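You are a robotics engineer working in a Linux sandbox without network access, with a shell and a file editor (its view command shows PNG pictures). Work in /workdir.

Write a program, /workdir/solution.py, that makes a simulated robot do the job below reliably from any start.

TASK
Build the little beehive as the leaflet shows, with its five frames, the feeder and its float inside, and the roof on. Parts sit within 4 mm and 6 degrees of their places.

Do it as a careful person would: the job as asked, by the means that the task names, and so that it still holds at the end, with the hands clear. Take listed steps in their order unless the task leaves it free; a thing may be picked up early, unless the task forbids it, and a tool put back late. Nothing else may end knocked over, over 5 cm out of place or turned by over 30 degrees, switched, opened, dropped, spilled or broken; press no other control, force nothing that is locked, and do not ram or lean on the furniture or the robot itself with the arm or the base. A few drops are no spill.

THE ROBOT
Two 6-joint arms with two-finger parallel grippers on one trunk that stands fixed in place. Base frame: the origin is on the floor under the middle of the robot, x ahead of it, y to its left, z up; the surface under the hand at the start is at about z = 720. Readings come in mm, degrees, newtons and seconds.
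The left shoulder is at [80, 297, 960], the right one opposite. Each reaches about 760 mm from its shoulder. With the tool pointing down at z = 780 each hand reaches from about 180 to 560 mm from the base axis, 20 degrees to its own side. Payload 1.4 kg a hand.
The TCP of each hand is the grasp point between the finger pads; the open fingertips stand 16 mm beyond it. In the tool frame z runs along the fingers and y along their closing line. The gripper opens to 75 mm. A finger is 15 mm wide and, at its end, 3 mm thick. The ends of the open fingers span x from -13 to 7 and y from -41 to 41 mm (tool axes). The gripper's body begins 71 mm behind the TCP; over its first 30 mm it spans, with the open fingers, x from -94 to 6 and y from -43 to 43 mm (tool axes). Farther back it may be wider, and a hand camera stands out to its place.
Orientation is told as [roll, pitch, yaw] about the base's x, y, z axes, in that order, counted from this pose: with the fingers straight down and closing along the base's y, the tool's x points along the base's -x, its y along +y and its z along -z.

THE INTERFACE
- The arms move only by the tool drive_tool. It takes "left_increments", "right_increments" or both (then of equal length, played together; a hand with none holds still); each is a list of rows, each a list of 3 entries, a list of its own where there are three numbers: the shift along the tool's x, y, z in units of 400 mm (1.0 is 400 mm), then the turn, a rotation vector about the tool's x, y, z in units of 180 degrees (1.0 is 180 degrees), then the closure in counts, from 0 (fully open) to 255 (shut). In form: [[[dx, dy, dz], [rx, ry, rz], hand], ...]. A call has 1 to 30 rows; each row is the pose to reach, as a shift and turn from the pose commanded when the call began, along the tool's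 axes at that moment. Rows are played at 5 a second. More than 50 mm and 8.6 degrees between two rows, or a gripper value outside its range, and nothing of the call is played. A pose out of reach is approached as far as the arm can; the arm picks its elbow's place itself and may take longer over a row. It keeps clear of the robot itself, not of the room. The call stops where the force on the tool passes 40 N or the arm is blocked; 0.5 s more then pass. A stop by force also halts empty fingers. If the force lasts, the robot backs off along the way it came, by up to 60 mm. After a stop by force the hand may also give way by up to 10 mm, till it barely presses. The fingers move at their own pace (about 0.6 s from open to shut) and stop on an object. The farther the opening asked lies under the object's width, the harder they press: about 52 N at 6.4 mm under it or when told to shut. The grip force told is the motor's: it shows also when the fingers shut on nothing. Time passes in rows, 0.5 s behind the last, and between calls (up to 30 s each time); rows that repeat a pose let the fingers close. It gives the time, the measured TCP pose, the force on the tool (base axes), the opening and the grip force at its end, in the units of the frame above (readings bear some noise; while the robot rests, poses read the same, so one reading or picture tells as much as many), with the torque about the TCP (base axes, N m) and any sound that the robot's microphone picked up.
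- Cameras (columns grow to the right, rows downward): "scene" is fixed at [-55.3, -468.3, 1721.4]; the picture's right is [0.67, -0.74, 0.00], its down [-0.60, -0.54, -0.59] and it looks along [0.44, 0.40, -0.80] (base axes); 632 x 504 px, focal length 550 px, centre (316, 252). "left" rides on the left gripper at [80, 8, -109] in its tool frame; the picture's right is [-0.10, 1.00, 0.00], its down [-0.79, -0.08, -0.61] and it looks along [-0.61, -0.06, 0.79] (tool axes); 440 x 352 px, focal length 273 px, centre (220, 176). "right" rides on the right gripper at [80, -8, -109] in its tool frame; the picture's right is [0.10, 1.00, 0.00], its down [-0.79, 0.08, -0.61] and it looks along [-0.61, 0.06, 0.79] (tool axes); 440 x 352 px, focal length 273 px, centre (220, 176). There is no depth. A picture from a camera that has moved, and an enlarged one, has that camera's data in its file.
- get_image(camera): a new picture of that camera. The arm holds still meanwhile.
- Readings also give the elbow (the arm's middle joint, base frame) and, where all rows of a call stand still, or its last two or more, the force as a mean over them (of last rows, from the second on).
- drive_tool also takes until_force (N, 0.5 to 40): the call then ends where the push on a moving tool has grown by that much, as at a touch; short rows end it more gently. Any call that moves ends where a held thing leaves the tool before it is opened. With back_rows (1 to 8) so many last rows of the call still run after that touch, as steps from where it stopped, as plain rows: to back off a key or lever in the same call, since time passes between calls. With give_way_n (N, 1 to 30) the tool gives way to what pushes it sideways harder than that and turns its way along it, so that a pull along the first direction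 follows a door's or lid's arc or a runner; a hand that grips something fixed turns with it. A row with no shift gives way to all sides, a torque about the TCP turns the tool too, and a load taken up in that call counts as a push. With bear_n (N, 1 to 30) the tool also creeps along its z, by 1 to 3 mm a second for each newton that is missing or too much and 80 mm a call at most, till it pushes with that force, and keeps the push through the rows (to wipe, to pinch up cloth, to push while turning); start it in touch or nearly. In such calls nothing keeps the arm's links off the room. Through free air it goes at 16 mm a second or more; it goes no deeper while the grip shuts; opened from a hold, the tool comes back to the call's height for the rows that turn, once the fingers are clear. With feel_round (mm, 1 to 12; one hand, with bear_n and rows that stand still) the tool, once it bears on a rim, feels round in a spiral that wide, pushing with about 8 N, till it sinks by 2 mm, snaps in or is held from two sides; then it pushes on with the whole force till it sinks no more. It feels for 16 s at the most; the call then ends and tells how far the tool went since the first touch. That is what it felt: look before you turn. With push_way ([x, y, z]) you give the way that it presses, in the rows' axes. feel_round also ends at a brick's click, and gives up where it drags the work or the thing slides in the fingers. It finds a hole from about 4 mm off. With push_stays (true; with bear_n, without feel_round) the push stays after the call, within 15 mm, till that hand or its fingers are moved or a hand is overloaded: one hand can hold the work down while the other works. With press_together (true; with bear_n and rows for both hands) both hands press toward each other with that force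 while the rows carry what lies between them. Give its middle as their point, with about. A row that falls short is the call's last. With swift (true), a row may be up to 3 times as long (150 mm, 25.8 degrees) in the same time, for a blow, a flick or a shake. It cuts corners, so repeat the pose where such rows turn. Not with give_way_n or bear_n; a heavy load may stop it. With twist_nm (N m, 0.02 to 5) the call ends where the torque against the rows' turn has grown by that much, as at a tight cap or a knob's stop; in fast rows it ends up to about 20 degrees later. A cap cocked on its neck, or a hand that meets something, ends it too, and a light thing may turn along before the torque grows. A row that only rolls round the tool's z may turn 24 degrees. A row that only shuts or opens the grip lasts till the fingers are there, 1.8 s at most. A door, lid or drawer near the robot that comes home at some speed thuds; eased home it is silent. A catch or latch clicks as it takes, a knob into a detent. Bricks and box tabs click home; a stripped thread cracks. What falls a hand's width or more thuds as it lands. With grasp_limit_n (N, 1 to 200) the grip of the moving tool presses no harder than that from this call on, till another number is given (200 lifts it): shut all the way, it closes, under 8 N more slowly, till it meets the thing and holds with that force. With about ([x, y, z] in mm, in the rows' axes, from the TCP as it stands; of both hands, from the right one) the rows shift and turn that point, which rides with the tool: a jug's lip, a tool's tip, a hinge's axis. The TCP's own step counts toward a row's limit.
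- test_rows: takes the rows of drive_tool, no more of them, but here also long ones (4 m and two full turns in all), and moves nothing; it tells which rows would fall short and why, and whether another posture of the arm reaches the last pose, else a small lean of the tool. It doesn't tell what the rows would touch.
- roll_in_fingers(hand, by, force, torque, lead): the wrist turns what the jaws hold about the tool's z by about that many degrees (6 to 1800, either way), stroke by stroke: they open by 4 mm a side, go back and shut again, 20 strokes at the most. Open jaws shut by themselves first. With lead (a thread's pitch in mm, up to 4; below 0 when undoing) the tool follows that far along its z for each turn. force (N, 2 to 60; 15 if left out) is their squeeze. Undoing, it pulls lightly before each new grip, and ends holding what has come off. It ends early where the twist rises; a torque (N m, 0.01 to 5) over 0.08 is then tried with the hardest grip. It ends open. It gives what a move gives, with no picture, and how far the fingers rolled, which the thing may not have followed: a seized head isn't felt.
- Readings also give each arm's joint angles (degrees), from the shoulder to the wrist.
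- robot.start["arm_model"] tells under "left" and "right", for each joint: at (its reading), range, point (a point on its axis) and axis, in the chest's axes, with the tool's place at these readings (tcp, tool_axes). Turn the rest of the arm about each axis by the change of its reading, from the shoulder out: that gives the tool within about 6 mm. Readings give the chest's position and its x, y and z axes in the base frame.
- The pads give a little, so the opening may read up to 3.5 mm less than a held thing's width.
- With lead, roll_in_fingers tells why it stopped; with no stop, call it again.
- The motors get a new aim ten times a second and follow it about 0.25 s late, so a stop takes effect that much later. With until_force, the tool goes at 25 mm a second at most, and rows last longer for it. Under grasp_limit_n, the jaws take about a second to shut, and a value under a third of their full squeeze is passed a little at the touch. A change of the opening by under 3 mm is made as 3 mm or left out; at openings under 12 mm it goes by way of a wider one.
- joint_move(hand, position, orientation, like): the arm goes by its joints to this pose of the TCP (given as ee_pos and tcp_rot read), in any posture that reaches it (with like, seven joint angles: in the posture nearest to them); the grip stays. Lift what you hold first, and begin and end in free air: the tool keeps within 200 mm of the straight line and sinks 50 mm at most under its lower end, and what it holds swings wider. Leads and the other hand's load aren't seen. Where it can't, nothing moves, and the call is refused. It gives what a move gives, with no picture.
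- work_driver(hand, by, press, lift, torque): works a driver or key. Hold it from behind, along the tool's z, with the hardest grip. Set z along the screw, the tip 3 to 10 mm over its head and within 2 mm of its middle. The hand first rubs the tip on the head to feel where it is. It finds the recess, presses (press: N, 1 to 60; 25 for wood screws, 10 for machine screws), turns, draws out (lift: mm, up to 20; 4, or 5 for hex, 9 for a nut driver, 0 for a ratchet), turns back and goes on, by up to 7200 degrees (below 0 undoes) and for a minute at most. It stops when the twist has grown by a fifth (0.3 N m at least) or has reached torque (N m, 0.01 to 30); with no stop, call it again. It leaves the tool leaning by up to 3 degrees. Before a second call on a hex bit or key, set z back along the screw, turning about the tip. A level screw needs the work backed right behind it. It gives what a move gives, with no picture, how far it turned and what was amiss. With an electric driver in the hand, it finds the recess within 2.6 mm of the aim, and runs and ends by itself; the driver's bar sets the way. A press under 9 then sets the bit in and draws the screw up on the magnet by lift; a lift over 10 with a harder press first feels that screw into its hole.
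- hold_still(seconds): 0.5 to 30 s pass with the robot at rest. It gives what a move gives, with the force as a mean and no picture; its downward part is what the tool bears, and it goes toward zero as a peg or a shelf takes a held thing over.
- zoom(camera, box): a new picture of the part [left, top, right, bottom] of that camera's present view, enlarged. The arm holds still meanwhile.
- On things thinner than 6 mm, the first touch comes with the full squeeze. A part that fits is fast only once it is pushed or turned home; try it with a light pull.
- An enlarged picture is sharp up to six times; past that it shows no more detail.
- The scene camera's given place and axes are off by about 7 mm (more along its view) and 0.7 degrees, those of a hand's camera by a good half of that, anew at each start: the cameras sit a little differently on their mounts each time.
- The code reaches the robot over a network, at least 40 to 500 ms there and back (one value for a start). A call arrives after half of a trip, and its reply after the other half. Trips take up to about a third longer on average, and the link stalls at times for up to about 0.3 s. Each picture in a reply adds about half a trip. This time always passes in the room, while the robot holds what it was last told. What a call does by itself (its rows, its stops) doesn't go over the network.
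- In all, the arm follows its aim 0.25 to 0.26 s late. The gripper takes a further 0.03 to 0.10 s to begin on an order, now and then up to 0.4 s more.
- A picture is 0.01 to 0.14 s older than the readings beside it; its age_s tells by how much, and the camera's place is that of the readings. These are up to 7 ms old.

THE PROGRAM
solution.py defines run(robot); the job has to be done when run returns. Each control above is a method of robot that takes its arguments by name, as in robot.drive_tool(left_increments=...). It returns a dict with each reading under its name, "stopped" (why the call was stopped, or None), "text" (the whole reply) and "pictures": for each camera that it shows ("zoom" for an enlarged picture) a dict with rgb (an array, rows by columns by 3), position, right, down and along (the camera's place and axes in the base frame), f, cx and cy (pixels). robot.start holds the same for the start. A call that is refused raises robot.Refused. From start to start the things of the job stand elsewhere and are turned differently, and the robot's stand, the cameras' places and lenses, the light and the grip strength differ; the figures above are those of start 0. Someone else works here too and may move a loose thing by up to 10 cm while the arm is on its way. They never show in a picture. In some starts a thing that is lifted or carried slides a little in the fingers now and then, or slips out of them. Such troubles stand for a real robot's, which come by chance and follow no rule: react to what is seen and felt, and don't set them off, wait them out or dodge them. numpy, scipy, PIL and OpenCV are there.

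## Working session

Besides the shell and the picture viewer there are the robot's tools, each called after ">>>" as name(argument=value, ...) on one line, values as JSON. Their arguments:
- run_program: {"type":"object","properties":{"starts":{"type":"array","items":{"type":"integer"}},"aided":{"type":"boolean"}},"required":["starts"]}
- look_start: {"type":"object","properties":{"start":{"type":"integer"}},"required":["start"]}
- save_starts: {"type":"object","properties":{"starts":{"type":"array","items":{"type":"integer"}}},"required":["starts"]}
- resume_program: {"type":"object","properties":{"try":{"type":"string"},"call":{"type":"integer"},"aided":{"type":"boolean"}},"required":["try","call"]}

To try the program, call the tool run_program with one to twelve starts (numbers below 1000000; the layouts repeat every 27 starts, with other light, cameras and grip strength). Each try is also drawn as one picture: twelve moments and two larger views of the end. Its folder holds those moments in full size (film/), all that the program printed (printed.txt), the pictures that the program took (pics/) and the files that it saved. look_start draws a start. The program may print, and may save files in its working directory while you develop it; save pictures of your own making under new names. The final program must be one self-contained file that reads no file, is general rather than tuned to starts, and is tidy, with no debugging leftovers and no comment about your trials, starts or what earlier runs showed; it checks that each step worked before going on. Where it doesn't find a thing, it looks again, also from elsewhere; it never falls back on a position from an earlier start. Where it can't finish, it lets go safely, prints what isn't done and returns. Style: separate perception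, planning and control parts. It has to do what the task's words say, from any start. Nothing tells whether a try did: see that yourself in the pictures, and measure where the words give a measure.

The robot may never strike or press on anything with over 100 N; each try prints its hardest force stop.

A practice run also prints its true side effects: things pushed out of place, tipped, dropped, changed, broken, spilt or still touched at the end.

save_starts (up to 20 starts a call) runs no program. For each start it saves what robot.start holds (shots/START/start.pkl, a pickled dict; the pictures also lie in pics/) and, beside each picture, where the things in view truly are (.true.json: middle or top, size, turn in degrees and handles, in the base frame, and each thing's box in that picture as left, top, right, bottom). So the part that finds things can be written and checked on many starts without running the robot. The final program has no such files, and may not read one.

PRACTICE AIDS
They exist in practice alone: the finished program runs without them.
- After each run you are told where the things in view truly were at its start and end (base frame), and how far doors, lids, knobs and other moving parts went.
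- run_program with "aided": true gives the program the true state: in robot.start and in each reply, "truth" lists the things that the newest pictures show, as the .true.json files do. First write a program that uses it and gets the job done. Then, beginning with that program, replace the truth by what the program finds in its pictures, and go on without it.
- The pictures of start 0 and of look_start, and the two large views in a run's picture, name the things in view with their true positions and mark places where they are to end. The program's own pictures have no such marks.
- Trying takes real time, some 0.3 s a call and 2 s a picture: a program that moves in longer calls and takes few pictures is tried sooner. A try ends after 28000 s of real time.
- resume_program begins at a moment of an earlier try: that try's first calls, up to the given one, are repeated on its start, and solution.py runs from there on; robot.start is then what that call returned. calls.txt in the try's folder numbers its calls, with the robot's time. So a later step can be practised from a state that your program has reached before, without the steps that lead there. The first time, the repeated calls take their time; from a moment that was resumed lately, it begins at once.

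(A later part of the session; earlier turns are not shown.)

```bash
cd /workdir; cat src/mc_build.py
```

```text
from mb_handle import *

# ======================================================================================
# Control 4: the job
# ======================================================================================


class Builder:
    def __init__(self, robot):
        self.belief = Belief(robot.start)
        self.eyes = Eyes(robot, self.belief)
        self.hands = {side: Hand(robot, self.belief, side) for side in SIDES}
        self.scout = Scout(self.belief, self.eyes, self.hands)
        self.handler = Handler(self.belief, self.eyes, self.scout)
        self.things, self.floor = self.belief.things, self.belief.things["floor"]
        self.placed = {}  # for each part in the hive: its place, the way round that it was set in
        self.homes = {}  # for each part taken from the bench: where it stood
        self.failed = []  # the transfers that came to nothing in this step
        self.shunned = {step.name: [] for step in STEPS}

    # ---- setting a part in

    def target(self, step, pose):
        """Where a pose of the plan (hive axes) truly lies, given how the guides of this step sit in the hive."""
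        if not step.guides:
            return self.floor.pose @ pose
        plans = np.array([self.placed[name] for name in step.guides])
        actual = [inv(self.floor.pose) @ self.things[name].pose @ inv(plan) for name, plan in zip(step.guides, plans)]
        if len(actual) == 1:
            guided = actual[0] @ pose
        else:
            lugs = np.array([[pose[0, 3], plan[1, 3], pose[2, 3]] for plan in plans])
            back, front = (moved(T, lug) - lug for T, lug in zip(actual, lugs))
            skew = np.arctan2(front[0] - back[0], lugs[0, 1] - lugs[1, 1]) / DEG
            guided = shift(*(back + front) * (0.5, 0, 0.5)) @ pose @ turn("z", skew)
        return self.floor.pose @ shift(*np.clip((pose - guided)[:2, 3], -step.leeway, step.leeway)) @ guided

    def offset(self, step):
        """How far (mm, degrees) a part is from its place."""
        thing = self.things[step.name]
        if step.name not in self.placed or thing.lost or self.floor not in thing.line:
            return np.inf, np.inf
        place, middle = self.floor.pose @ self.placed[step.name], shift(*thing.shape.middle)
        if step.name == "cork":
            return gap(place @ middle, thing.pose @ middle)[0], np.arccos(min(thing.pose[2, 2], 1)) / DEG
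        distance, angle = gap(place @ middle, thing.pose @ middle)
        return distance, angle - 4 * (KIND[step.name] == "runner")  # a runner that leans is righted before the frames go in

    def unsettle(self, share):
        """The parts in the hive may have shifted by this share of their play, and the long walls with all that hangs between them."""
        parts = [self.things[name] for name in self.placed if self.floor in self.things[name].line]
        for part in parts:
            self.belief.loosen(part, share * spread(*PLAY[KIND[part.name]]))
        sliding = [part for part in parts if KIND[part.name] in ("back wall", "front wall", "frame", "feeder")]
        self.belief.loosen_alike(sliding, share * self.floor.pose[:3, 0])

    def plan(self, step):
        thing = self.things[step.name]
        spins = step.spins
        if self.floor in thing.line:
            spins = np.array([min(spins, key=lambda spin: gap(self.floor.pose @ step.entry @ spin, thing.pose)[1])])
        plan = plan_transfer(self.belief, thing, step.grips, self.floor.pose @ step.entry @ spins, np.zeros(len(spins)), step.stroke, self.failed)
        return plan, plan and spins[plan.target]

    def take(self, thing, plan, stage=None):
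        """Has the other hand make way, and takes a thing as planned."""
        keep_off = room_for(plan.side, plan.way[::max(1, len(plan.way) // 8)] + plan.way[-1:], thing, plan.held)
        self.handler.clear_for(plan.side, keep_off, stage)
        if thing.parent is None:
            self.homes[thing] = thing.pose
        self.failed.append(plan)
        try:
            self.handler.take(self.hands[plan.side], thing, plan)
        except Missed:
            self.look_again(self.hands[plan.side], thing)
            raise
        if stage is not None and self.handler.watcher is None:
            self.handler.clear_for(plan.side, keep_off, stage)

    def right_block(self, hand):
        """Pushes the top of the leaning block toward the wall with the shut fingertips, so that it drops home."""
        tips = inv(self.floor.pose) @ hand.pose @ shift(0, 0, 16)

        def at(y, z):
            return self.floor.pose @ shift(-tips[0, 3], y - tips[1, 3], z - tips[2, 3]) @ tips @ shift(0, 0, -16)

        hand.grip(0)
        hand.move((at(-115, 62), hand.SLOW))
        hand.learn(0.7)
        hand.move((at(-115, 60), hand.SLOW), (at(-113, 42), hand.SLOW), (at(-99, 42), hand.CREEP), (at(-108, 44), hand.CREEP),
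                  (at(-112, 85), hand.SLOW), jolt=0.1)

    def leans(self, step, cameras, in_doubt):
        """Whether pictures show a runner leaning away from its wall, as far as its slot lets it."""
        runner = self.things[step.name]
        upright = inv(runner.parent.pose) @ self.target(step, self.placed[step.name])
        upright[0, 3] = runner.local[0, 3]
        leaning = upright @ turn("x", 5.5 * np.sign(step.place[1, 3] * self.placed[step.name][1, 1]))
        guesses = [(runner.parent, pose, spread(*PLAY["runner"])) for pose in (upright, leaning)[::-1 if in_doubt else 1]]
        self.eyes.choose([self.eyes.take(camera, surrounds(runner, 35)) for camera in cameras], runner, guesses)
        log("lean", step.name, "%.1f" % gap(upright, runner.local)[1])
        return gap(upright, runner.local)[1] > 2.8

    def right_runner(self, step):
        """Pushes a leaning runner upright with the shut fingertips."""
        runner, cameras = self.things[step.name], (*SIDES, "scene")
        for attempt in range(3):
            if not self.leans(step, cameras, in_doubt=attempt == 0):
                return
            options = [(cost - ease(slack), side, grip) for side, *free in grasps_at_hand(self.belief, runner, BESIDE_RUNNER)
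                       for grip, slack, cost in zip(*free)]
            if not options:
                return
            _, side, grip = min(options)
            hand, tool, cameras = self.hands[side], BESIDE_RUNNER.held[grip], (side, "scene")
            self.handler.clear_for(side, ())
            self.handler.reach(hand, runner, tool, BESIDE_RUNNER)
            pushed = self.target(step, self.placed[step.name]) @ shift(0, -np.sign(tool[1, 3]) * RUNNER_GAP, 0) @ tool
            hand.move((pushed, (1.5, 1.5)), (pushed, hand.CREEP), (lifted(runner.pose @ tool, 3), hand.CREEP), (lifted(pushed, HOVER), hand.SLOW))

    def creep(self, step):
        """How far a step's guides have crept from their places (hive axes)."""
        crept = [(inv(self.floor.pose) @ self.things[name].pose - self.placed[name])[:3, 3] for name in step.guides]
        return step.loose * np.sum(crept, axis=0) / max(len(crept), 1)

    def centre_guides(self, hand, step, berth):
        """Draws a step's guides back to their places by the held part that sits in them."""
        way = -self.creep(step) / np.linalg.norm(self.creep(step))
        for _ in range(4):
            raised = lifted(berth.entry(), 2.5) @ inv(hand.load.local)
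            hand.move((shift(*self.floor.pose[:3, :3] @ (way - self.creep(step))) @ raised, hand.CREEP), jolt=0.1)
            hand.learn(0.7)
            self.unsettle(0.7)
            self.handler.look(hand, berth, 0.1)
            log("crept", self.creep(step), tw(inv(self.floor.pose @ step.place) @ hand.load.pose))
            if way @ self.creep(step) > -0.7:
                break
        self.handler.align(hand, berth, 1, 1.2)
        self.handler.seat(hand, berth)

    def check_place(self, hand, step, released):
        """Looks whether a part has come to rest in its seat, or where it was let go (hive axes)."""
        thing, play = self.things[step.name], spread(*PLAY[KIND[step.name]])
        parent = self.things[step.guides[0]] if len(step.guides) == 1 and step.name != "roof" else self.floor
        seat = self.target(step, self.placed[step.name])
        seat = seat @ step_within(twist_of(inv(seat) @ self.floor.pose @ released), play)
        self.eyes.loosen(self.floor, 0.1)
        self.unsettle(0.4)
        self.handler.refind(hand, thing, [(parent, inv(parent.pose) @ seat, play), (self.floor, released, spread(2, 3))], step.name == "float")
        log("placed", tw(inv(self.floor.pose @ self.placed[step.name]) @ thing.pose))

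    def install(self, step):
        thing = self.things[step.name]
        plan, spin = self.plan(step)
        if plan is None:
            self.shunned[step.name].append(self.floor.pose)
            raise NoWay(f"no way to bring the {step.name} to its place")
        self.unsettle(0.4)
        log("plan", step.name, plan.side, plan.grip)
        hand = self.hands[plan.side]
        berth = Berth(self.floor, lambda: self.target(step, step.entry) @ spin, step.stroke, step.rims, step.entry is step.place)
        moments = [lifted(berth.entry(), rim) for rim, _ in step.rims[:1]] + [berth.entry()]
        self.take(thing, plan, Stage(self.belief, plan.side, thing, plan.held, moments, step.grips.width))
        self.handler.set_down(hand, berth)
        if np.abs(self.creep(step)).max() > 1.4:
            self.centre_guides(hand, step, berth)
        if KIND[step.name] == "runner":
            self.handler.let_go(hand, self.floor, 11, shift(*-4.5 * np.sign(step.place[1, 3]) * self.floor.pose[:3, 1]))
        else:
            self.handler.let_go(hand, self.floor, 5 if step.name in ("entrance block", "float") else 10)
        self.placed[step.name], released = step.place @ spin, thing.local
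        if step.name != "entrance block":
            return self.check_place(hand, step, released)
        for _ in range(3):
            self.right_block(hand)
            self.check_place(hand, step, released)
            if not 4 < self.offset(step)[1] < 35:
                return

    # ---- making room

    def is_easy(self, step, slack=6):
        plan = self.plan(step)[0]
        return plan is not None and self.belief.arms[plan.side].slack(np.array(plan.way[-2:])).min() > slack

    def would_be_easy(self, step, spot, site):
        """Whether a step would be easy with its part lying near this spot and the hive at this site."""
        thing, results = self.things[step.name], []
        before = thing.local, self.floor.local
        for error in (-4, 4):
            thing.local, self.floor.local = spot @ shift(0, error), site
            results.append(all(results) and self.is_easy(step))
        thing.local, self.floor.local = before
        return all(results)

    def set_aside(self, step, path):
        """Takes a part out of the hive's path, if possible to a spot from which its step will be easy."""
        thing = self.things[step.name]
        spots, costs, handy = spots_aside(self.belief, step, path)
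        suits = functools.cache(lambda k: handy[k] and self.would_be_easy(step, spots[k], path[-1]))
        for grips in rough_grips(self.belief, thing):
            transfer = functools.partial(plan_transfer, self.belief, thing, grips, spots, costs, HOVER, self.failed)
            plan = transfer(suits) or transfer()
            if plan is not None:
                break
        else:
            self.shunned[step.name].append(self.floor.pose)
            raise NoWay(f"no way to set the {step.name} aside")
        log("aside", step.name, plan.side, plan.grip, spots[plan.target][:2, 3])
        self.take(thing, plan)
        self.handler.set_on_bench(self.hands[plan.side], spots[plan.target], grips.opening - grips.width)
        self.failed.pop()

    def slide(self, step, path):
        """Slides the hive along a path to a step's site, with a new grip wherever the arm's reach ends."""
        while len(path) > 1:
            plan = plan_slide(self.belief, path)
            if plan is None:
                self.shunned[step.name].append(path[-1])
                raise NoWay("no way to slide the hive")
            side, handle, grips, grasp, reach = plan
            hand = self.hands[side]
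            self.handler.clear_for(side, ())
            self.handler.grasp(hand, handle, inv(handle.pose) @ self.floor.pose @ grasp, grips)
            grasp = inv(self.floor.pose) @ hand.pose
            through = hand.drag([T @ grasp for a, b in itertools.pairwise(path[:reach]) for T in between(a, b, 10, 5.5)])
            self.handler.stand(self.floor, hand.pose @ inv(grasp), 0.6)
            self.unsettle(1.0)
            hand.grip(grips.opening)
            hand.rise(HOVER)
            self.handler.sight(hand, self.floor)
            log("slid", handle.name, tw(inv(path[reach - 1]) @ self.floor.pose))
            if not through:
                raise Jammed("the hive has caught on something")
            path = path[reach - 1:]

    def prepare(self, steps):
        """Moves the hive and small parts as needed for the first of these steps and those after it."""
        if steps[0].name in (STEPS[0].name, "crown board") or not self.is_easy(steps[0]):
            path, aside = Sites(self.belief, self.shunned).choose(steps)
            log("site", len(path), np.r_[path[-1][:2, 3], yaw_of(path[-1])], [a.name for a in aside])
            for step in steps:
                if self.things[step.name] in aside:
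                    self.set_aside(step, path)
            self.slide(steps[0], path)
            for slack in (6, 0):  # one hand may have to pass the part on to the other
                if steps[0].name in ROUGH_GRIPS and not self.is_easy(steps[0], slack):
                    self.set_aside(steps[0], self.floor.pose[None])

    # ---- when something goes wrong

    def look_again(self, hand, thing):
        """Doubts the place of a part that the fingers have missed."""
        hand.rise(HOVER)
        hand.learn(1.0)
        if self.floor in thing.line:
            self.check_place(hand, STEP[thing.name], inv(self.floor.pose) @ thing.pose)
        else:
            self.belief.lose(thing, fallen=thing.name in SMALL)

    def stand_up(self, thing):
        """Turns a part that has toppled back upright, a quarter turn at a time at the most."""
        for _ in range(7):
            if not isinstance(thing.shape, Toppled):
                return
            found = plan_turn(self.belief, thing, self.failed)
            if found is None:
                break
            plan, shape, T, spot = found
            log("turn", thing.name, plan.side, plan.grip, shape.bounds[1].round(), tw(spot))
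            self.take(thing, plan)
            self.belief.reframe(thing, shape, T)
            self.homes[thing], thing.fallen = spot, True
            self.handler.set_on_bench(self.hands[plan.side], spot, 22)
            self.failed.pop()
            self.scout.confirm(thing, plan.side)
            if thing.lost:
                self.scout.locate([thing])
        raise NoWay(f"no way to stand the {thing.name} up")

    def put_back(self, hand):
        """Returns the load to where it lay on the bench, or to its rack, by way of the other hand if need be."""
        thing = hand.load
        if thing.name in LOOSE:
            return self.handler.set_on_bench(hand, self.homes[thing], 14)
        slot = Slot(self.belief, thing)
        for _ in range(4):
            grasp = inv(thing.local)
            seat = slot.seat_for(hand.side, grasp, hand.opening)
            if seat is not None:
                break
            giver, hand = hand, self.hands[other_side(hand.side)]
            self.handler.hand_over(giver, hand, slot)
        else:
            raise NoWay(f"no way to put the {thing.name} back")
        berth = Berth(slot.rack, lambda: slot.rack.pose @ seat, slot.stroke, [(slot.depth, 1)])
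        moments = [berth.above(slot.depth), berth.entry()]
        way = between(hand.pose, lifted(moments[0] @ grasp, 100), 60, 30) + [pose @ grasp for pose in moments]
        self.handler.clear_for(hand.side, room_for(hand.side, way, thing, grasp), Stage(self.belief, hand.side, thing, grasp, moments, hand.opening))
        self.handler.set_down(hand, berth)
        self.handler.let_go(hand, slot.rack, 10)
        self.belief.loosen(thing, self.belief.IN_RACK)

    def seats(self, thing):
        """Where a part from a rack fits, as parents and local poses: its slot and its place in the hive, either way round."""
        step, slot = STEP[thing.name], Slot(self.belief, thing)
        return [(slot.rack, seat) for seat in slot.seats] + [(self.floor, place) for place in step.place @ step.spins]

    def rescue(self, thing):
        """Brings a part that has fallen back to its rack, unless it has come to rest in its slot or in its place."""
        for parent, seat in self.seats(thing):
            if (np.array(gap(parent.pose @ seat, thing.pose)) < (4, 4)).all():
                if parent is self.floor:
                    self.placed[thing.name] = seat
                return self.belief.attach(thing, parent)
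        plan = plan_rescue(Slot(self.belief, thing), self.failed)
        if plan is None:
            raise Lost(f"no way to take up the {thing.name} as it lies")
        log("NOTE rescue", thing.name, plan.side, plan.grips.width, plan.grips.opening, tw(plan.held))
        hand = self.hands[plan.side]
        self.handler.clear_for(plan.side, ())
        self.failed.append(plan)
        try:
            self.handler.hold(hand, thing, plan)
        except Missed:
            hand.move((plan.grips.back(hand.pose, HOVER), hand.SLOW))
            self.belief.lose(thing)
            raise
        hand.move((lifted(hand.pose, 10), hand.CREEP), jolt=0.1)
        hand.rise(HOVER)
        self.eyes.explain(self.handler.pictures(hand, thing), [thing])
        log("in hand", hand.opening, tw(inv(plan.held) @ inv(thing.local)))
        for other in self.belief.in_racks():
            if other.local[2, 2] < np.cos(2 * DEG):  # it rights itself, now that it is free
                self.belief.put(other, other.parent, SLOTS[other.name][1], spread(0.7, (2, 0.1, 0.1)))
        self.put_back(hand)

    def find_dropped(self, hand):
        """Looks for the load that has slipped out: in its place or caught above it, back in its rack, or on the bench below."""
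        thing, hand.load = hand.load, None
        step = STEP[thing.name]
        self.belief.attach(thing, None)
        hand.rise(20)
        spin = min(step.spins, key=lambda spin: gap(self.floor.pose @ step.place @ spin, thing.pose)[1])
        away = np.linalg.norm((thing.pose - self.floor.pose @ step.place)[:2, 3])
        guesses, dark = [], thing.name == "float" and away < 8
        if away < 130:
            self.placed[step.name] = step.place @ spin
            stops = [step.place] + [lifted(step.entry, rim) for rim, _ in step.rims or [(3, 0)]]
            guesses += [(self.floor, stop @ spin, spread(3, 3)) for stop in stops]
        if thing.name in SLOTS:
            rack, before = self.things[SLOTS[thing.name][0]], self.belief.snapshot()
            seat = min(Slot(self.belief, thing).seats, key=lambda seat: gap(rack.pose @ seat, thing.pose)[1])
            guesses += [(rack, seat @ shift(0, 0, abs(tilt)) @ turn("y", tilt), spread(3, 3)) for tilt in (0, 6, -6)]
            self.belief.put(thing, *guesses[0])
            if not self.eyes.choose(self.handler.pictures(hand, thing, thorough=True), thing, guesses, 0.68)[0]:
                self.belief.restore(before)
                self.belief.lose(thing)
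            log("NOTE refound", thing.name, thing.lost, thing.parent and thing.parent.name, tw(thing.local))
            return
        if thing.name not in SMALL:
            guesses += [(None, on_table(*thing.pose[:2, 3], yaw_of(thing.pose)), self.eyes.NUDGE + self.eyes.LEVEL)]
        if not guesses or isinstance(thing.shape, Toppled):
            return self.belief.lose(thing, fallen=True)
        self.belief.put(thing, *guesses[0])
        self.handler.refind(hand, thing, guesses, dark)
        log("NOTE refound", thing.name, thing.parent and thing.parent.name, tw(thing.local))

    def recover(self):
        """Leaves both hands empty and clear, and every part found and upright."""
        for hand in self.hands.values():
            if hand.load is None and hand.pose[2, 3] < TABLE + POST_TOP + 20:
                if hand.closure == 255 and hand.opening > 2:
                    hand.grip(hand.opening + 10)
                hand.rise(HOVER)
                hand.learn(1.0)
            if hand.load is not None and not hand.has_dropped:
                with contextlib.suppress(Dropped):
                    self.put_back(hand)
            if hand.load is not None:
                self.find_dropped(hand)
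        missing = [self.things[name] for name in LOOSE if self.things[name].lost]
        if missing:
            self.scout.locate(missing)
        for thing in map(self.things.get, SLOTS):
            if thing.lost:
                self.scout.trace(thing, [parent.pose @ seat for parent, seat in self.seats(thing)])
            if thing.parent is None:
                self.rescue(thing)
        for name in SMALL:
            self.stand_up(self.things[name])

    # ---- the steps in their order

    def do(self, step):
        """Sets a part in, again and again if need be, till it is seen to sit in its place."""
        self.failed, troubled = [], False
        for attempt in range(9):
            try:
                if troubled or self.things[step.name].lost:
                    self.recover()
                troubled, (distance, angle) = False, self.offset(step)
                if distance < (step.within if attempt < 3 else 3.8) and angle < 4.8:
                    return
                if attempt == 8 or (distance < 6 and self.plan(step)[0] is None):
                    break
                if self.floor not in self.things[step.name].line:
                    self.prepare([later for later in STEPS[STEPS.index(step):] if self.floor not in self.things[later.name].line])
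                if step.name == "frame 1":
                    for name in step.guides:
                        self.right_runner(STEP[name])
                self.install(step)
                self.failed.clear()
            except Lost:
                raise
            except Trouble as trouble:
                print(trouble)
                if isinstance(trouble, (Moved, Dropped, Blocked)):
                    del self.failed[-1:]
                self.scout.elbow_room += 20 * isinstance(trouble, Blocked)
                troubled = True
        distance, angle = self.offset(step)
        if distance > 6 or angle > 9:
            raise Trouble(f"the {step.name} isn't in its place")
        print(f"the {step.name} stays {distance:.1f} mm and {angle:.1f} degrees from its place")

    def build(self):
        self.scout.survey()
        for step in ORDER:
            self.do(step)

    def leave(self):
        """Leaves both hands empty and clear of the work, as far as that can be done."""
        for side, hand in self.hands.items():
            try:
                if hand.load is not None:
                    self.handler.lay_down(hand)
                hand.rise(HOVER)
                self.scout.park(side)
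            except Trouble as trouble:
                print(trouble)


def run(robot):
    builder = Builder(robot)
    try:
        builder.build()
        print("the hive is built; mm from their places:", ", ".join(f"{step.name}: {builder.offset(step)[0]:.1f}" for step in STEPS))
    except (Trouble, robot.Refused, np.linalg.LinAlgError) as trouble:
        print(f"giving up, {trouble}; not done:", ", ".join(step.name for step in STEPS if builder.offset(step)[0] > 4))
    builder.leave()
```

```bash
cd /workdir; cat src/mb_handle.py
```

```text
from ma_scout import *

# ======================================================================================
# Control 3: handling a part. One hand works while the other one's camera watches.
# ======================================================================================


class Moved(Trouble):
    """A thing isn't where it was when the plan was made."""


class Missed(Trouble):
    """The fingers haven't found a thing where it was believed to be."""


class Jammed(Trouble):
    """The load has caught on something."""


class Berth:
    """Where a load is let go. Entry gives that pose as the belief now has it; base is the thing that takes the load.

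    Stroke and rims are as in a step. A load that doesn't rest there goes the last of its way by itself.
    """

    def __init__(self, base, entry, stroke, rims=(), rests=True):
        self.base, self.entry, self.stroke, self.rims, self.rests = base, entry, stroke, rims, rests

    def above(self, height):
        return self.entry() @ shift(0, 0, height)

    def heights(self, thing):
        """How far the thing's corners are above where they will be at the entry."""
        return (thing.corners - moved(self.entry(), thing.shape.corners))[:, 2]


class Handler:
    def __init__(self, belief, eyes, scout):
        self.belief, self.eyes, self.scout = belief, eyes, scout
        self.watcher = None

    # ---- looking

    def pictures(self, hand, thing, thorough=False):
        """Pictures of a thing from the working hand and from aside."""
        cameras = [self.watcher] * bool(self.watcher) + ["scene"] * (thorough or thing.name in SMALL or not self.watcher)
        return [self.eyes.take(hand.side)] + [self.eyes.take(camera, surrounds(thing, 35)) for camera in cameras]

    def look(self, hand, berth, unrest=0.0, thorough=False):
        """Looks at the load and its berth, each of which may have moved by this share of a slip or a nudge."""
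        shaky = [thing for thing in (hand.load, berth.base) if thing is not None and thing.name not in RACKS]
        for thing in shaky:
            self.eyes.loosen(thing, unrest)
        return self.eyes.explain(self.pictures(hand, hand.load, thorough), shaky)

    def seek(self, hand, root, picture):
        """Finds a thing that has been moved on the bench."""
        log("NOTE seek", root.name)
        self.belief.lose(root)
        if not self.eyes.find(picture, root):
            self.watcher, root.fallen = None, root.name in SMALL
            hand.rise(120)
            self.scout.locate([root])

    def shows_or_seek(self, hand, root, picture):
        """Seeks a loose thing that is missing in a picture; tells whether the picture says anything of it."""
        fit = self.eyes.explain([picture], [root])
        if fit.denies(self.belief.family(root)):
            self.seek(hand, root, picture)
        return fit.seen(self.belief.family(root))[1] >= 10

    def sight(self, hand, thing):
        """Makes sure that a thing is still where it was, by the other cameras if it is hidden from the hand's own."""
        root, before, tool, other = thing.line[-1], thing.pose, hand.pose, other_side(hand.side)
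        if root.name not in LOOSE:
            self.eyes.look(hand.side)
            return
        self.eyes.loosen(root, 0.25)
        if not (self.shows_or_seek(hand, root, self.eyes.take(hand.side))
                or self.shows_or_seek(hand, root, self.eyes.take("scene", surrounds(root, 110)))):
            log("NOTE hidden", root.name)
            if self.scout.turn_to(other, root.middle, 380, 35):
                self.shows_or_seek(hand, root, self.eyes.take(other))
            self.clear_for(hand.side, ())
        if (np.array(gap(before, thing.pose)) > (15, 8)).any():
            raise Moved(f"the {root.name} has been moved")
        if gap(tool, hand.pose)[0] > 15:
            raise Trouble(f"the {root.name} didn't show where the {hand.side} hand was to take it")

    # ---- sharing the room

    def clear_for(self, side, keep_off, stage=None):
        """Gets the other hand out of the way of these shapes, to watch the stage if there is one."""
        other, self.watcher = other_side(side), None
        for last_try in (False, True):
            try:
                if stage is None:
                    self.scout.park(other)
                elif self.scout.watch(other, stage, keep_off):
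                    self.watcher = other
                return
            except NoWay:
                if last_try:
                    raise
                self.scout.park(side)

    def travel(self, hand, goal):
        """Goes by a clear way; the other hand leaves if it is what bars the way."""
        try:
            hand.travel(goal)
        except NoWay:
            self.clear_for(hand.side, ())
            hand.travel(goal)

    # ---- taking

    def reach(self, hand, thing, tool, grips):
        """Brings the open fingers around a thing; the tool's pose is given in the thing's axes."""
        hand.grip(grips.opening)
        self.travel(hand, grips.back(thing.pose @ tool, HOVER))
        self.sight(hand, thing)
        hand.move((grips.back(thing.pose @ tool, 25), hand.SLOW))
        hand.learn(0.6)
        for _ in range(3):
            goal = thing.pose @ tool
            hand.move((grips.back(goal, 7), hand.SLOW), (goal, hand.CREEP))
            off = np.array(gap(hand.pose, goal))
            if off[0] > 9:
                break
            if (off < (7, 4)).all():
                hand.learn(0.5)
            self.eyes.look(hand.side)
            off = np.array(gap(hand.pose, thing.pose @ tool))
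            log("reach", thing.name, tw(inv(thing.pose @ tool) @ hand.pose))
            if (off < (1.7, 1.5)).all():
                return
        if (off > (4.5, 4)).any():
            raise Missed(f"the {hand.side} hand can't get at the {thing.name}")

    def grasp(self, hand, thing, tool, grips):
        self.reach(hand, thing, tool, grips)
        hand.grip(0)
        if not -3.6 < hand.opening - grips.width < 2.5:
            hand.grip(grips.opening)
            raise Missed(f"the fingers didn't shut on the {thing.name}")

    def hold(self, hand, thing, plan):
        """Grips a thing, which from then on is this hand's load."""
        self.grasp(hand, thing, plan.open, plan.grips)
        self.belief.attach(thing, hand.model)
        hand.load, hand.hold = thing, hand.opening
        pads, skew = plan.held @ shift(0, 0, 10), gap(plan.open, plan.held)[1]
        self.belief.loosen(thing, spread(np.array([0.7, 1.5, 0.7]) + skew / 8, np.array([1, 0.7, 1]) + skew / 4), pads)
        self.belief.observe(thing, hand.model, inv(plan.held), spread((np.inf, 0.3, np.inf), (0.4, np.inf, 0.3)), pads)

    def take(self, hand, thing, plan):
        """Grips a thing and lifts it clear."""
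        self.hold(hand, thing, plan)
        low, high = plan.grips.back(hand.pose, 10), plan.grips.back(hand.pose, HOVER)
        hand.move((low, hand.CREEP), (plan.sidestep @ low, hand.SLOW), (plan.sidestep @ high, hand.SLOW), jolt=0.1)
        self.eyes.look(hand.side, [thing])
        log("in hand", hand.opening, tw(inv(plan.held) @ inv(thing.local)))

    def hand_over(self, giver, taker, slot):
        """Passes the load to the other hand."""
        thing, meeting = giver.load, plan_hand_over(slot, giver.side, inv(giver.load.local), giver.opening)
        if meeting is None:
            raise NoWay(f"no way to pass the {thing.name} on")
        pose, grips, grip = meeting
        log("NOTE hand over", giver.side, tw(pose), tw(grips.held[grip]))
        self.clear_for(giver.side, ())
        giver.travel(pose @ inv(thing.local))
        self.eyes.explain(self.pictures(giver, thing), [thing])
        try:
            self.hold(taker, thing, Transfer(taker.side, grips, grip))
        except Missed:
            taker.move((grips.back(taker.pose, HOVER), taker.SLOW))
            self.eyes.loosen(thing, 0.5)
            raise
        giver.load = None
        giver.grip(giver.hold + 16, (grips.back(giver.pose, HOVER), giver.SLOW))
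        self.eyes.explain([self.eyes.take(side) for side in SIDES], [thing])
        log("in hand", taker.opening, tw(inv(grips.held[grip]) @ inv(thing.local)))

    def let_go(self, hand, parent, leeway, aside=np.eye(4)):
        """Opens the fingers by this much and draws them off, stepping aside if one of them has no room to open."""
        thing, hand.load = hand.load, None
        self.belief.attach(thing, parent)
        start = aside @ hand.pose
        hand.grip(hand.hold + leeway, *zip((start, *way_off(start)), (hand.CREEP, hand.CREEP, hand.SLOW)))
        hand.learn(0.8)

    # ---- setting down

    def align(self, hand, berth, height, tolerance, height_tolerance=2.2):
        """Brings the load straight above its entry, always coming from above so that the joints' friction acts alike."""
        thing = hand.load
        foot = thing.shape.corners[::2] if thing.shape.bounds[1, 2] > 100 else thing.shape.corners
        for share in (0.6, 0.45, 0.35, 0.35, 0.35):
            if not hand.lower(lifted(berth.entry(), height) @ inv(thing.local)):
                raise Jammed(f"the {thing.name} has caught on something")
            hand.learn(share)
            self.look(hand, berth)
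            goal = lifted(berth.entry(), height)
            off = moved(thing.pose, foot) - moved(goal, foot)
            log("align", tw(inv(goal) @ thing.pose), "%.2f" % self.belief.doubt(thing, berth.base))
            if np.abs(off[:, :2] @ goal[:2, :2]).max() < tolerance and np.abs(off[:, 2]).max() < height_tolerance:
                return

    def pass_rim(self, hand, berth, rim, tolerance):
        """Gets the load past a narrow opening: straight if it will go, else by feeling round."""
        thing = hand.load
        for feel in (False, True, True):
            self.align(hand, berth, rim + 3, tolerance)
            hand.move((lifted(berth.entry(), max(rim - 7, -0.5)) @ inv(thing.local), hand.CREEP), jolt=0.1)
            self.look(hand, berth, 0.1)
            log("pushed", tw(inv(berth.entry()) @ thing.pose))
            if feel and berth.heights(thing).max() >= rim - 2.8:
                hand.bear(5, feel=3)
                self.look(hand, berth, 0.1)
                log("felt", tw(inv(berth.entry()) @ thing.pose))
            if berth.heights(thing).max() < rim - 2.8:
                return
        raise Jammed(f"the {thing.name} won't go in")

    def seat(self, hand, berth):
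        """Sets the load down on its seat, pressing only if it doesn't get there by itself."""
        thing = hand.load
        if berth.heights(thing).min() > 12:
            self.align(hand, berth, 4, 1.0)
        hand.move((lifted(berth.entry(), -1.5) @ inv(thing.local), hand.CREEP), jolt=0.1)
        for force in (5, 9, 14, 0):
            self.look(hand, berth, 0.1)
            log("down", tw(inv(berth.entry()) @ thing.pose))
            if berth.heights(thing).mean() < 2:
                return
            if force:
                hand.bear(force, feel=3 if force > 5 else None)
        raise Jammed(f"the {thing.name} won't go home")

    def hover(self, hand, berth):
        """Holds the load still above its entry and makes sure of where both are."""
        thing = hand.load
        for _ in range(3):
            tools = np.array([berth.above(berth.stroke), berth.entry()]) @ inv(thing.local)
            if hand.model.slack(tools).min() < 0:
                raise NoWay(f"the {hand.side} hand can't reach the {thing.name}'s place as it holds it")
            self.travel(hand, tools[0])
            hand.move((tools[0] @ thing.local @ shift(0, 0, -4) @ inv(thing.local), hand.CREEP))
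            hand.learn(0.6)
            fit = self.look(hand, berth, 0.25, thorough=True)
            if berth.base is not None and berth.base.name not in RACKS and fit.denies(self.belief.family(berth.base)):
                self.seek(hand, berth.base, fit.pictures[0])
            if gap(thing.pose, berth.above(berth.stroke))[0] < 20:
                return
        raise Trouble(f"the {thing.name}'s place keeps moving")

    def set_down(self, hand, berth):
        """Brings the load to where it can be let go."""
        thing = hand.load
        for last_try in (False, False, True):
            self.hover(hand, berth)
            try:
                for rim, tolerance in berth.rims:
                    self.pass_rim(hand, berth, rim, tolerance)
                if berth.rests:
                    self.seat(hand, berth)
                elif not berth.rims:
                    self.align(hand, berth, 0, 1.0, 1.6)
                return
            except (Jammed, Blocked) as trouble:
                hand.rise(berth.stroke - berth.heights(thing).mean())
                if isinstance(trouble, Blocked):
                    self.clear_for(hand.side, ())
                if last_try:
                    raise
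                print(trouble)

    def stand(self, thing, pose, doubt):
        """The thing stands on the bench at about this pose."""
        self.belief.put(thing, None, on_table(*pose[:2, 3], yaw_of(pose)), doubt * self.eyes.NUDGE + self.eyes.LEVEL)

    def set_on_bench(self, hand, spot, leeway):
        thing = hand.load
        self.travel(hand, lifted(spot, HOVER) @ inv(thing.local))
        self.eyes.look(hand.side, [thing])
        hand.move((lifted(spot, 6) @ inv(thing.local), hand.SLOW))
        hand.learn(0.7)
        hand.move((lifted(spot, 6) @ inv(thing.local), hand.SLOW), (lifted(spot, -2) @ inv(thing.local), hand.CREEP), jolt=0.1)
        self.let_go(hand, None, leeway)
        self.stand(thing, thing.pose, 0.4)
        self.sight(hand, thing)

    def lay_down(self, hand):
        """Lowers the load onto whatever is under it, and lets it go."""
        hand.move((lifted(hand.pose, TABLE - 3 - hand.load.corners[:, 2].min()), hand.SLOW), until_force=8)
        self.let_go(hand, None, 14)

    # ---- finding a part that has left the fingers

    def refind(self, hand, thing, guesses, dark=False):
        """Finds a part at one of these guesses, looking from elsewhere if need be.

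        If the first guess lies in the dark, pictures can't refine it, and it will do that the part shows at none of the others.
        """
        near = guesses[0][1] if guesses[0][0] is None else guesses[0][0].pose @ guesses[0][1]
        middle = moved(near, thing.shape.middle)
        for elevation, aside in ((None, 0), (80, 0), (55, 60), (55, -60)):
            if elevation is not None:
                self.belief.put(thing, *guesses[0])
                self.clear_for(hand.side, ())
                hand.grip(75)
                self.scout.turn_to(hand.side, middle, 300, elevation, bearing_from(hand.side, middle) + aside)
            shows, nowhere_else = self.eyes.choose(self.pictures(hand, thing, thorough=True), thing, guesses)
            if dark and (gap(thing.pose, near)[0] < 12 if shows else nowhere_else and elevation is not None):
                return self.belief.put(thing, *guesses[0])
            if shows:
                return
        self.belief.put(thing, *guesses[0])
        self.belief.lose(thing, fallen=thing.name in SMALL)
```

```bash
cd /workdir; cat src/m7_steps.py; cat /tmp/lean.py; cat dev/sol_main.py
```

```text
from m6_plan import *

# ======================================================================================
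# Planning 2: the leaflet's steps, and which hand takes a part how
# ======================================================================================


class Grips:
    """Ways to hold a thing, as tool poses in its axes, each with a cost in degrees of slack.

    With a skew the open hand comes in rolled and turned by that much, and the thing yields as the fingers shut.
    With slant the hand comes and leaves along its fingers, else from straight above.
    A spot marks the middle of the fingertips; with shallow, their lowest corner. Room is what the open hand must leave around it.
    """

    def __init__(self, width, opening, spots, offsets=(0,), yaws=(0, 180), leans=(-20, -10, 0, 8, 16, 24, 32, 40),
                 rolls=(0,), turns=(0,), slant=False, shallow=False, room=1.2):
        self.width, self.opening, self.shut, self.slant, self.room = width, opening, width - 1.4, slant, room
        self.held, self.open, self.costs = [], [], []
        for spot, offset, yaw, lean, roll, twist in itertools.product(spots, offsets, yaws, leans, rolls, turns):
            place = spot @ shift(offset, 0, shallow * 6.5 * abs(np.sin(lean * DEG))) @ turn("z", yaw)
            tool = turn("y", -lean) @ DOWN @ shift(0, 0, -16)
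            self.held.append(place @ tool)
            self.open.append(place @ turn("z", twist) @ turn("x", roll) @ tool)
            self.costs.append(0.06 * abs(offset) + 0.05 * abs(lean) + 0.4 * abs(roll) + 0.2 * abs(twist))
        self.held, self.open, self.costs = np.array(self.held), np.array(self.open), np.array(self.costs)

    def back(self, tool, distance):
        return tool @ shift(0, 0, -distance) if self.slant else lifted(tool, distance)


class Step:
    """A part, its place in the hive's axes, and its way in.

    The part comes down from stroke above its entry, where it is let go. Rims are the heights above the entry
    at which it meets a narrow opening, each with how exactly it must stand there; guides are the parts that make up
    that opening, and leeway (along the hive's x and y) is how much of their offset the part can make up for.
    Loose marks the hive's axes along which the guides can creep. A part that ends farther from its place than within is set in again.
    """

    def __init__(self, name, grips, place, stroke, rims, guides=(), leeway=(0, 0), entry=None, spins=(0, 180), within=3.3, loose=(0, 0, 0)):
        self.name, self.grips, self.place, self.stroke, self.rims = name, grips, place, stroke, rims
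        self.guides, self.leeway, self.loose = guides, np.array(leeway), np.array(loose)
        self.entry, self.spins, self.within = place if entry is None else entry, turn("z", spins), within

    def fitting(self):
        """For each spin and grip: whether the hand has room in the hive as built so far."""
        built = [(SHAPES["floor"], np.eye(4))] + [(SHAPES[KIND[step.name]], step.place) for step in STEPS[:STEPS.index(self)]]
        hand = hand_points(self.grips.shut)
        return np.array([[clearance(moved(self.entry @ spin @ tool, hand), built, 2) > -0.8 for tool in self.grips.held] for spin in self.spins])


def leaflet():
    across, back = turn("z", 90), turn("z", 180)
    end_wall = Grips(10, 28, [shift(0, 0, 95)], (0, -20, 20))
    long_wall = Grips(10, 28, [shift(0, 0, 96)], (0, -25, 25, -50, 50))
    steps = [Step(f"end wall {k + 1}", end_wall, shift(x, 0, FLOOR_TOP) @ across, 125, [(WALL_HEIGHT, 1)])
             for k, x in enumerate((END_WALL_X, -END_WALL_X))]
    steps += [Step("back wall", long_wall, shift(0, LONG_WALL_Y, FLOOR_TOP), 125, [(WALL_HEIGHT, 1)], spins=[0], within=2.0),
              Step("front wall", long_wall, shift(0, -LONG_WALL_Y, FLOOR_TOP) @ back, 125, [(WALL_HEIGHT, 1)], spins=[0], within=2.0)]
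    # There is no room for a finger between block and wall, so the block goes in leaning and rights itself.
    steps += [Step("entrance block", Grips(12, 32, [shift(0, 0, 21)], (0, -15, 15), leans=range(-32, 33, 8)), shift(0, -88.4, FLOOR_TOP),
                   25, [(6, 0.6)], entry=shift(0, -87.2, 26.8) @ turn("x", 26))]
    # A finger has hardly room between runner and wall, so the runner is let go just above its seat.
    runner, drop = Grips(3.8, 20, [shift(0, 0, 24)], (0, -30, 30), leans=(-16, -8, 0, 8, 16, 24, 32)), 2.5
    for k, (wall, y) in enumerate((("back wall", LONG_WALL_Y - SLOT_Y), ("front wall", SLOT_Y - LONG_WALL_Y))):
        place = shift(0, y, FLOOR_TOP + SLOT_BOTTOM)
        steps += [Step(f"runner {k + 1}", runner, place, 45, [(LEDGE_TOP - SLOT_BOTTOM - drop, 1)], [wall], (0.3, 0), lifted(place, drop))]
    hung = FLOOR_TOP + SLOT_BOTTOM + NOTCH_BOTTOM - LUG_BOTTOM
    hanging = {"stroke": 114, "rims": [(FLOOR_TOP + LEDGE_TOP - hung, 2), (10, 1)],
               "guides": ["runner 1", "runner 2"], "leeway": (0.3, 0), "loose": (1, 0, 0)}
    frame = Grips(14, 26, [shift(0, 0, 83)], (0, -15, 15))
    steps += [Step(f"frame {k + 1}", frame, shift(30 * k - 75, 0, hung) @ across, **hanging) for k in range(5)]
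    steps += [Step("feeder", Grips(22, 34, [shift(0, 0, 80)], (0, -15, 15)), shift(75, 0, hung) @ across, **hanging)]
    # The fingers don't fit into the feeder, so the float is let go with its foot just inside the mouth.
    stick = Grips(12, 32, [shift(0, 0, 6.5)], (0, -20, 20), leans=range(-32, 33, 8), shallow=True)
    steps += [Step("float", stick, shift(75, 0, hung + 4.6) @ across, 28, [], ["feeder"], (0.5, 2), shift(75, 0, hung + 90.6) @ across)]
    battens = [shift(x, 0, 16) @ across for x in (-50, 50)]
    steps += [Step("crown board", Grips(13.6, 34, battens, (0, -20, 20, -40, 40)), shift(0, 0, POST_TOP - 5), 20, [(5, 1)], within=2.2),
              Step("cork", Grips(34, 50, [shift(0, 0, 15.5)], yaws=range(0, 360, 30), leans=range(-24, 33, 8)), shift(0, 0, POST_TOP - 4.2),
                   40, [(10, 1)], ["crown board"], spins=range(0, 360, 90), within=2.8, loose=(1, 1, 0)),
              Step("roof", Grips(18, 38, [shift(0, 0, 54)]), shift(0, 0, 112.5), 52, [(23, 1.5)], ["crown board"])]
    return steps


STEPS = leaflet()
STEP = {step.name: step for step in STEPS}
ORDER = STEPS[:-3] + STEPS[7:]  # what hangs in the hive is checked again before the crown board covers it
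HOVER, LEAST_SLACK = 40.0, 2.0
SWAY = 45.0  # the hand needs room this far along a leaning part's axis, at the same height, to push the part upright

# Where the shut fingertips stand beside a runner's teeth, and the gap that they leave to them.
BESIDE_RUNNER, RUNNER_GAP = Grips(0, 0, [shift(0, y, 24) for y in (-10, 10)], (0, -30, 30), leans=range(-16, 33, 8)), 4.0


def tight_grips(z, offsets):
    """Grips for a thin part that stands close to something: the fingers open little, and at the last their backs graze it."""
    return [Grips(12, 20, [shift(0, 0, z)], offsets, leans=range(-30, 41, 10), rolls=(0, -6, 6, -12, 12, -18, 18),
                  slant=True, shallow=True, room=room) for room in (1.5, 0, -1.5)]


# Grips that need only bring a part to a better spot on the bench, the roomiest first.
ROUGH_GRIPS = {
    "entrance block": [Grips(12, 38, [shift(0, 0, 16)], (0, -28, 28), leans=range(-30, 31, 15),
                             rolls=(0, -12, 12, -24, 24), turns=(0, -25, 25), slant=True), *tight_grips(22, (0, -14, 14, -28, 28))],
    "float": [Grips(12, 34, [shift(0, 0, 6.5)], (0, -20, 20, -38, 38), leans=range(-30, 31, 15),
                    rolls=(0, -10, 10, -18, 18), turns=(0, -25, 25), slant=True), *tight_grips(5, (0, -20, 20, -38, 38))],
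    "cork": [Grips(34, 48, [shift(0, 0, 14)], yaws=range(0, 360, 15), leans=range(-32, 41, 8), rolls=(0, -10, 10), slant=True)],
    "crown board": [Grips(13.6, 30, [shift(x, 0, z) @ turn("z", 90) for x in (-50, 50) for z in (17, 21)], (0, -45, 45), leans=(0, 20, 35),
                          rolls=(0, -13, 13, -26, 26), turns=(0, -15, 15))],
    "roof": [Grips(18, 38, [shift(0, 0, z) for z in (55, 59)], leans=(0, 20, 35), rolls=(0, -10, 10, -20, 20), turns=(0, -15, 15))],
}


def turning_grips(width, x, z, roll, yaws=(0, 180), turns=(0, -25, 25)):
    """Grips near the edge of a toppled part that stays on top; the hand leans one way to take it, the other way to set it down."""
    return Grips(width, width + 22, [shift(x, 0, z)], yaws=yaws, leans=range(-55, 56, 5), rolls=(0, -roll, roll), turns=turns,
                 slant=True, shallow=True)


TURNING_GRIPS = {
    SHAPES["cork leaning"]: turning_grips(34, 0, 12.5, 12),
    SHAPES["cork on its side"]: turning_grips(34, 3.5, 11, 12),
    SHAPES["cork upside down"]: turning_grips(24, 0, 15, 8, range(0, 360, 30), [0]),
    SHAPES["entrance block on end"]: turning_grips(12, 2, 58, 12),
    SHAPES["entrance block upside down"]: turning_grips(12, 22, 13, 20),
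    SHAPES["entrance block on its side"]: turning_grips(30, 24, 4.5, 6),
}


def slack_over(arm, tools, rise):
    """The slack that an arm has both at these tool poses and so far above them."""
    return np.minimum(arm.slack(tools), arm.slack(lifted(tools, rise)))


def slack_at(arm, entries, grasps, stroke, up=UP):
    """The slack that an arm has both at a part's entry and at the start of its stroke, which runs along this axis of the part."""
    return np.minimum(arm.slack(entries @ grasps), arm.slack(entries @ shift(*stroke * up) @ grasps))


def ease(slack):
    """How easy a move is; slack beyond a dozen degrees adds little."""
    return np.minimum(slack, 12 + 0.2 * (slack - 12))


def grasps_at_hand(belief, thing, grips, gone=()):
    """For each hand that reaches the thing as it lies: which of the grips it can take, their slack and their cost."""
    for side, arm in belief.arms.items():
        tools = thing.pose @ grips.open
        slack = np.minimum(arm.slack(tools), arm.slack(grips.back(tools, HOVER)))
        cramped = thing.parent is not None and arm.slack(lifted(tools, thing.shape.bounds[1, 2] + 15)) < LEAST_SLACK
        space = Space(belief, side, grips.opening, ignore=gone).alone()
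        ranked = [k for k in np.argsort(grips.costs - ease(slack)) if slack[k] > LEAST_SLACK]
        clear = (k for k in ranked if all(space.room(grips.back(tools[k], distance), 3) > grips.room for distance in (0, HOVER, HOVER / 2)))
        free = list(itertools.islice(clear, 200))
        if free:
            yield side, np.array(free), slack[free], (grips.costs + 2.0 * cramped)[free]


def rough_grips(belief, thing, gone=()):
    """Those sets of a part's rough grips of which a hand can take any."""
    return (grips for grips in ROUGH_GRIPS[thing.name] if any(grasps_at_hand(belief, thing, grips, gone)))


class Transfer:
    """A hand, its grip of a part, how it steps aside in lifting, which target it goes to, and the tool's way there."""

    def __init__(self, side, grips, grip, sidestep=np.eye(4), target=0, way=()):
        self.side, self.grips, self.grip, self.sidestep, self.target, self.way = side, grips, grip, sidestep, target, way
        self.open, self.held = grips.open[grip], grips.held[grip]


def repeats(failed, side, tool):
    """The cost of a grip for being like those of the failed transfers."""
    return sum(6.0 * (plan.side == side and gap(plan.open, tool)[1] < 13) for plan in failed)


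def sidestep_for(belief, thing):
    """The least shift that takes a part, raised a little, out from under the platform."""
    skin = moved(lifted(thing.pose, 10), SKIN[thing.shape])
    others = [(other.shape, other.pose) for other in belief.known() if other is not thing]
    for far, bearing in itertools.product((0, 20, 40, 60, 85), (0, 45, -45, 90, -90)):
        offset = far * np.array([np.cos(bearing * DEG), np.sin(bearing * DEG), 0])
        if clearance(skin + offset + [0, 0, 90], TRUNK, 12) > 10 and (not far or clearance(skin + offset, others, 8) > 6):
            return shift(*offset)
    return np.eye(4)


def way_off(tool):
    """How the opened fingers are drawn off a part."""
    back = tool @ shift(0, 0, -10)
    return back, lifted(back, HOVER - 10)


def has_room(belief, side, thing, grips, goal, sway):
    """Whether the hand fits where it lets a part go, if only just in the hive, and can leave."""
    tight = Space(belief, side, grips.shut, ignore=belief.family(thing)).alone()
    wide = Space(belief, side, grips.opening, ignore=belief.family(thing) + belief.family(belief.things["floor"])).alone()
    return all(tight.room(tool, 3) > -1.3 and all(wide.room(T, 6) > 4 for T in (lifted(tool, 5), *way_off(tool)))
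               for tool in [goal] + [shift(*sway) @ goal] * bool(np.abs(sway).max() > 5))


def plan_transfer(belief, thing, grips, targets, target_costs, stroke, failed, suits=lambda target: True, up=UP):
    """The easiest way to bring a thing down onto one of these poses (base frame) that suits, unlike the failed ways; or None."""
    options = []
    for side, free, slack, costs in grasps_at_hand(belief, thing, grips):
        costs = costs + [repeats(failed, side, tool) for tool in grips.open[free]]
        both = np.minimum(slack, slack_at(belief.arms[side], targets[:, None], grips.held[free], stroke, up))
        merit = np.where(both > LEAST_SLACK, ease(both) - costs - target_costs[:, None], -np.inf)
        options += [(merit[target, k], side, free[k], target) for target in range(len(targets))
                    for k in np.argsort(-merit[target])[:max(3, 200 // len(targets))] if merit[target, k] > -np.inf]
    sidestep = sidestep_for(belief, thing)
    for _, side, grip, target in sorted(options, key=lambda option: -option[0])[:500]:
        start, goal = thing.pose @ grips.open[grip], targets[target] @ grips.held[grip]
        raised, hover = sidestep @ grips.back(start, HOVER), targets[target] @ shift(*stroke * up) @ grips.held[grip]
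        sway = SWAY * targets[target, :2, :3] @ up
        if belief.arms[side].slack(raised) > 0 and has_room(belief, side, thing, grips, goal, sway) and suits(target):
            way = Space(belief, side, grips.width, thing, grips.held[grip]).alone().route(raised, hover)
            if way is not None:
                return Transfer(side, grips, grip, sidestep, target, [start, raised] + way + [goal])
    return None
import sys;sys.path.insert(0,'/workdir/dev')
from tl import *
for d in sorted(glob.glob('/workdir/runs/0[45]*/ops.bin')):
    d=d[:-8];run=d.split('/')[-1].replace('_start','.');L=[l.split() for l in open(d+'/log.txt') if ' == ' in l]
    marks=[(int(w[0]),' '.join(w[2:-1])) for w in L];t0=[n for n,m in marks if m=='frame 1']
    if not t0 or len(marks)<15: continue
    last={1:0,-1:0};out=[];F=None
    for n,truth in truths(run):
        F=([u for u in truth if u['name']=='hive floor'] or [F])[0]
        if n<t0[0] or F is None: continue
        T=on_table(*F['centre'][:2],F['yaw'])@shift(0,19.1,0)
        for u in truth:
            p=moved(inv(T),u['centre'])
            if 'runner' in u['name'] and abs(p[2]-108)<3 and abs(p[1])<80:
                s=int(np.sign(p[1]));t=u['tilt']
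                if (t>=4)!=(last[s]>=4) or (t>=4 and t!=last[s]):
                    k=max(i for i,(m,_) in enumerate(marks) if m<n or i==0);out.append('%s+%d:r%d t%d'%(marks[k][1].replace('frame ','f'),n-marks[k][0],1+(s<0),t))
                last[s]=t
    if out: print(run,'; '.join(out),'END',last)
import sys; sys.path.insert(0,'/workdir/dev')
from lab import *
def run(robot): main(robot)
```

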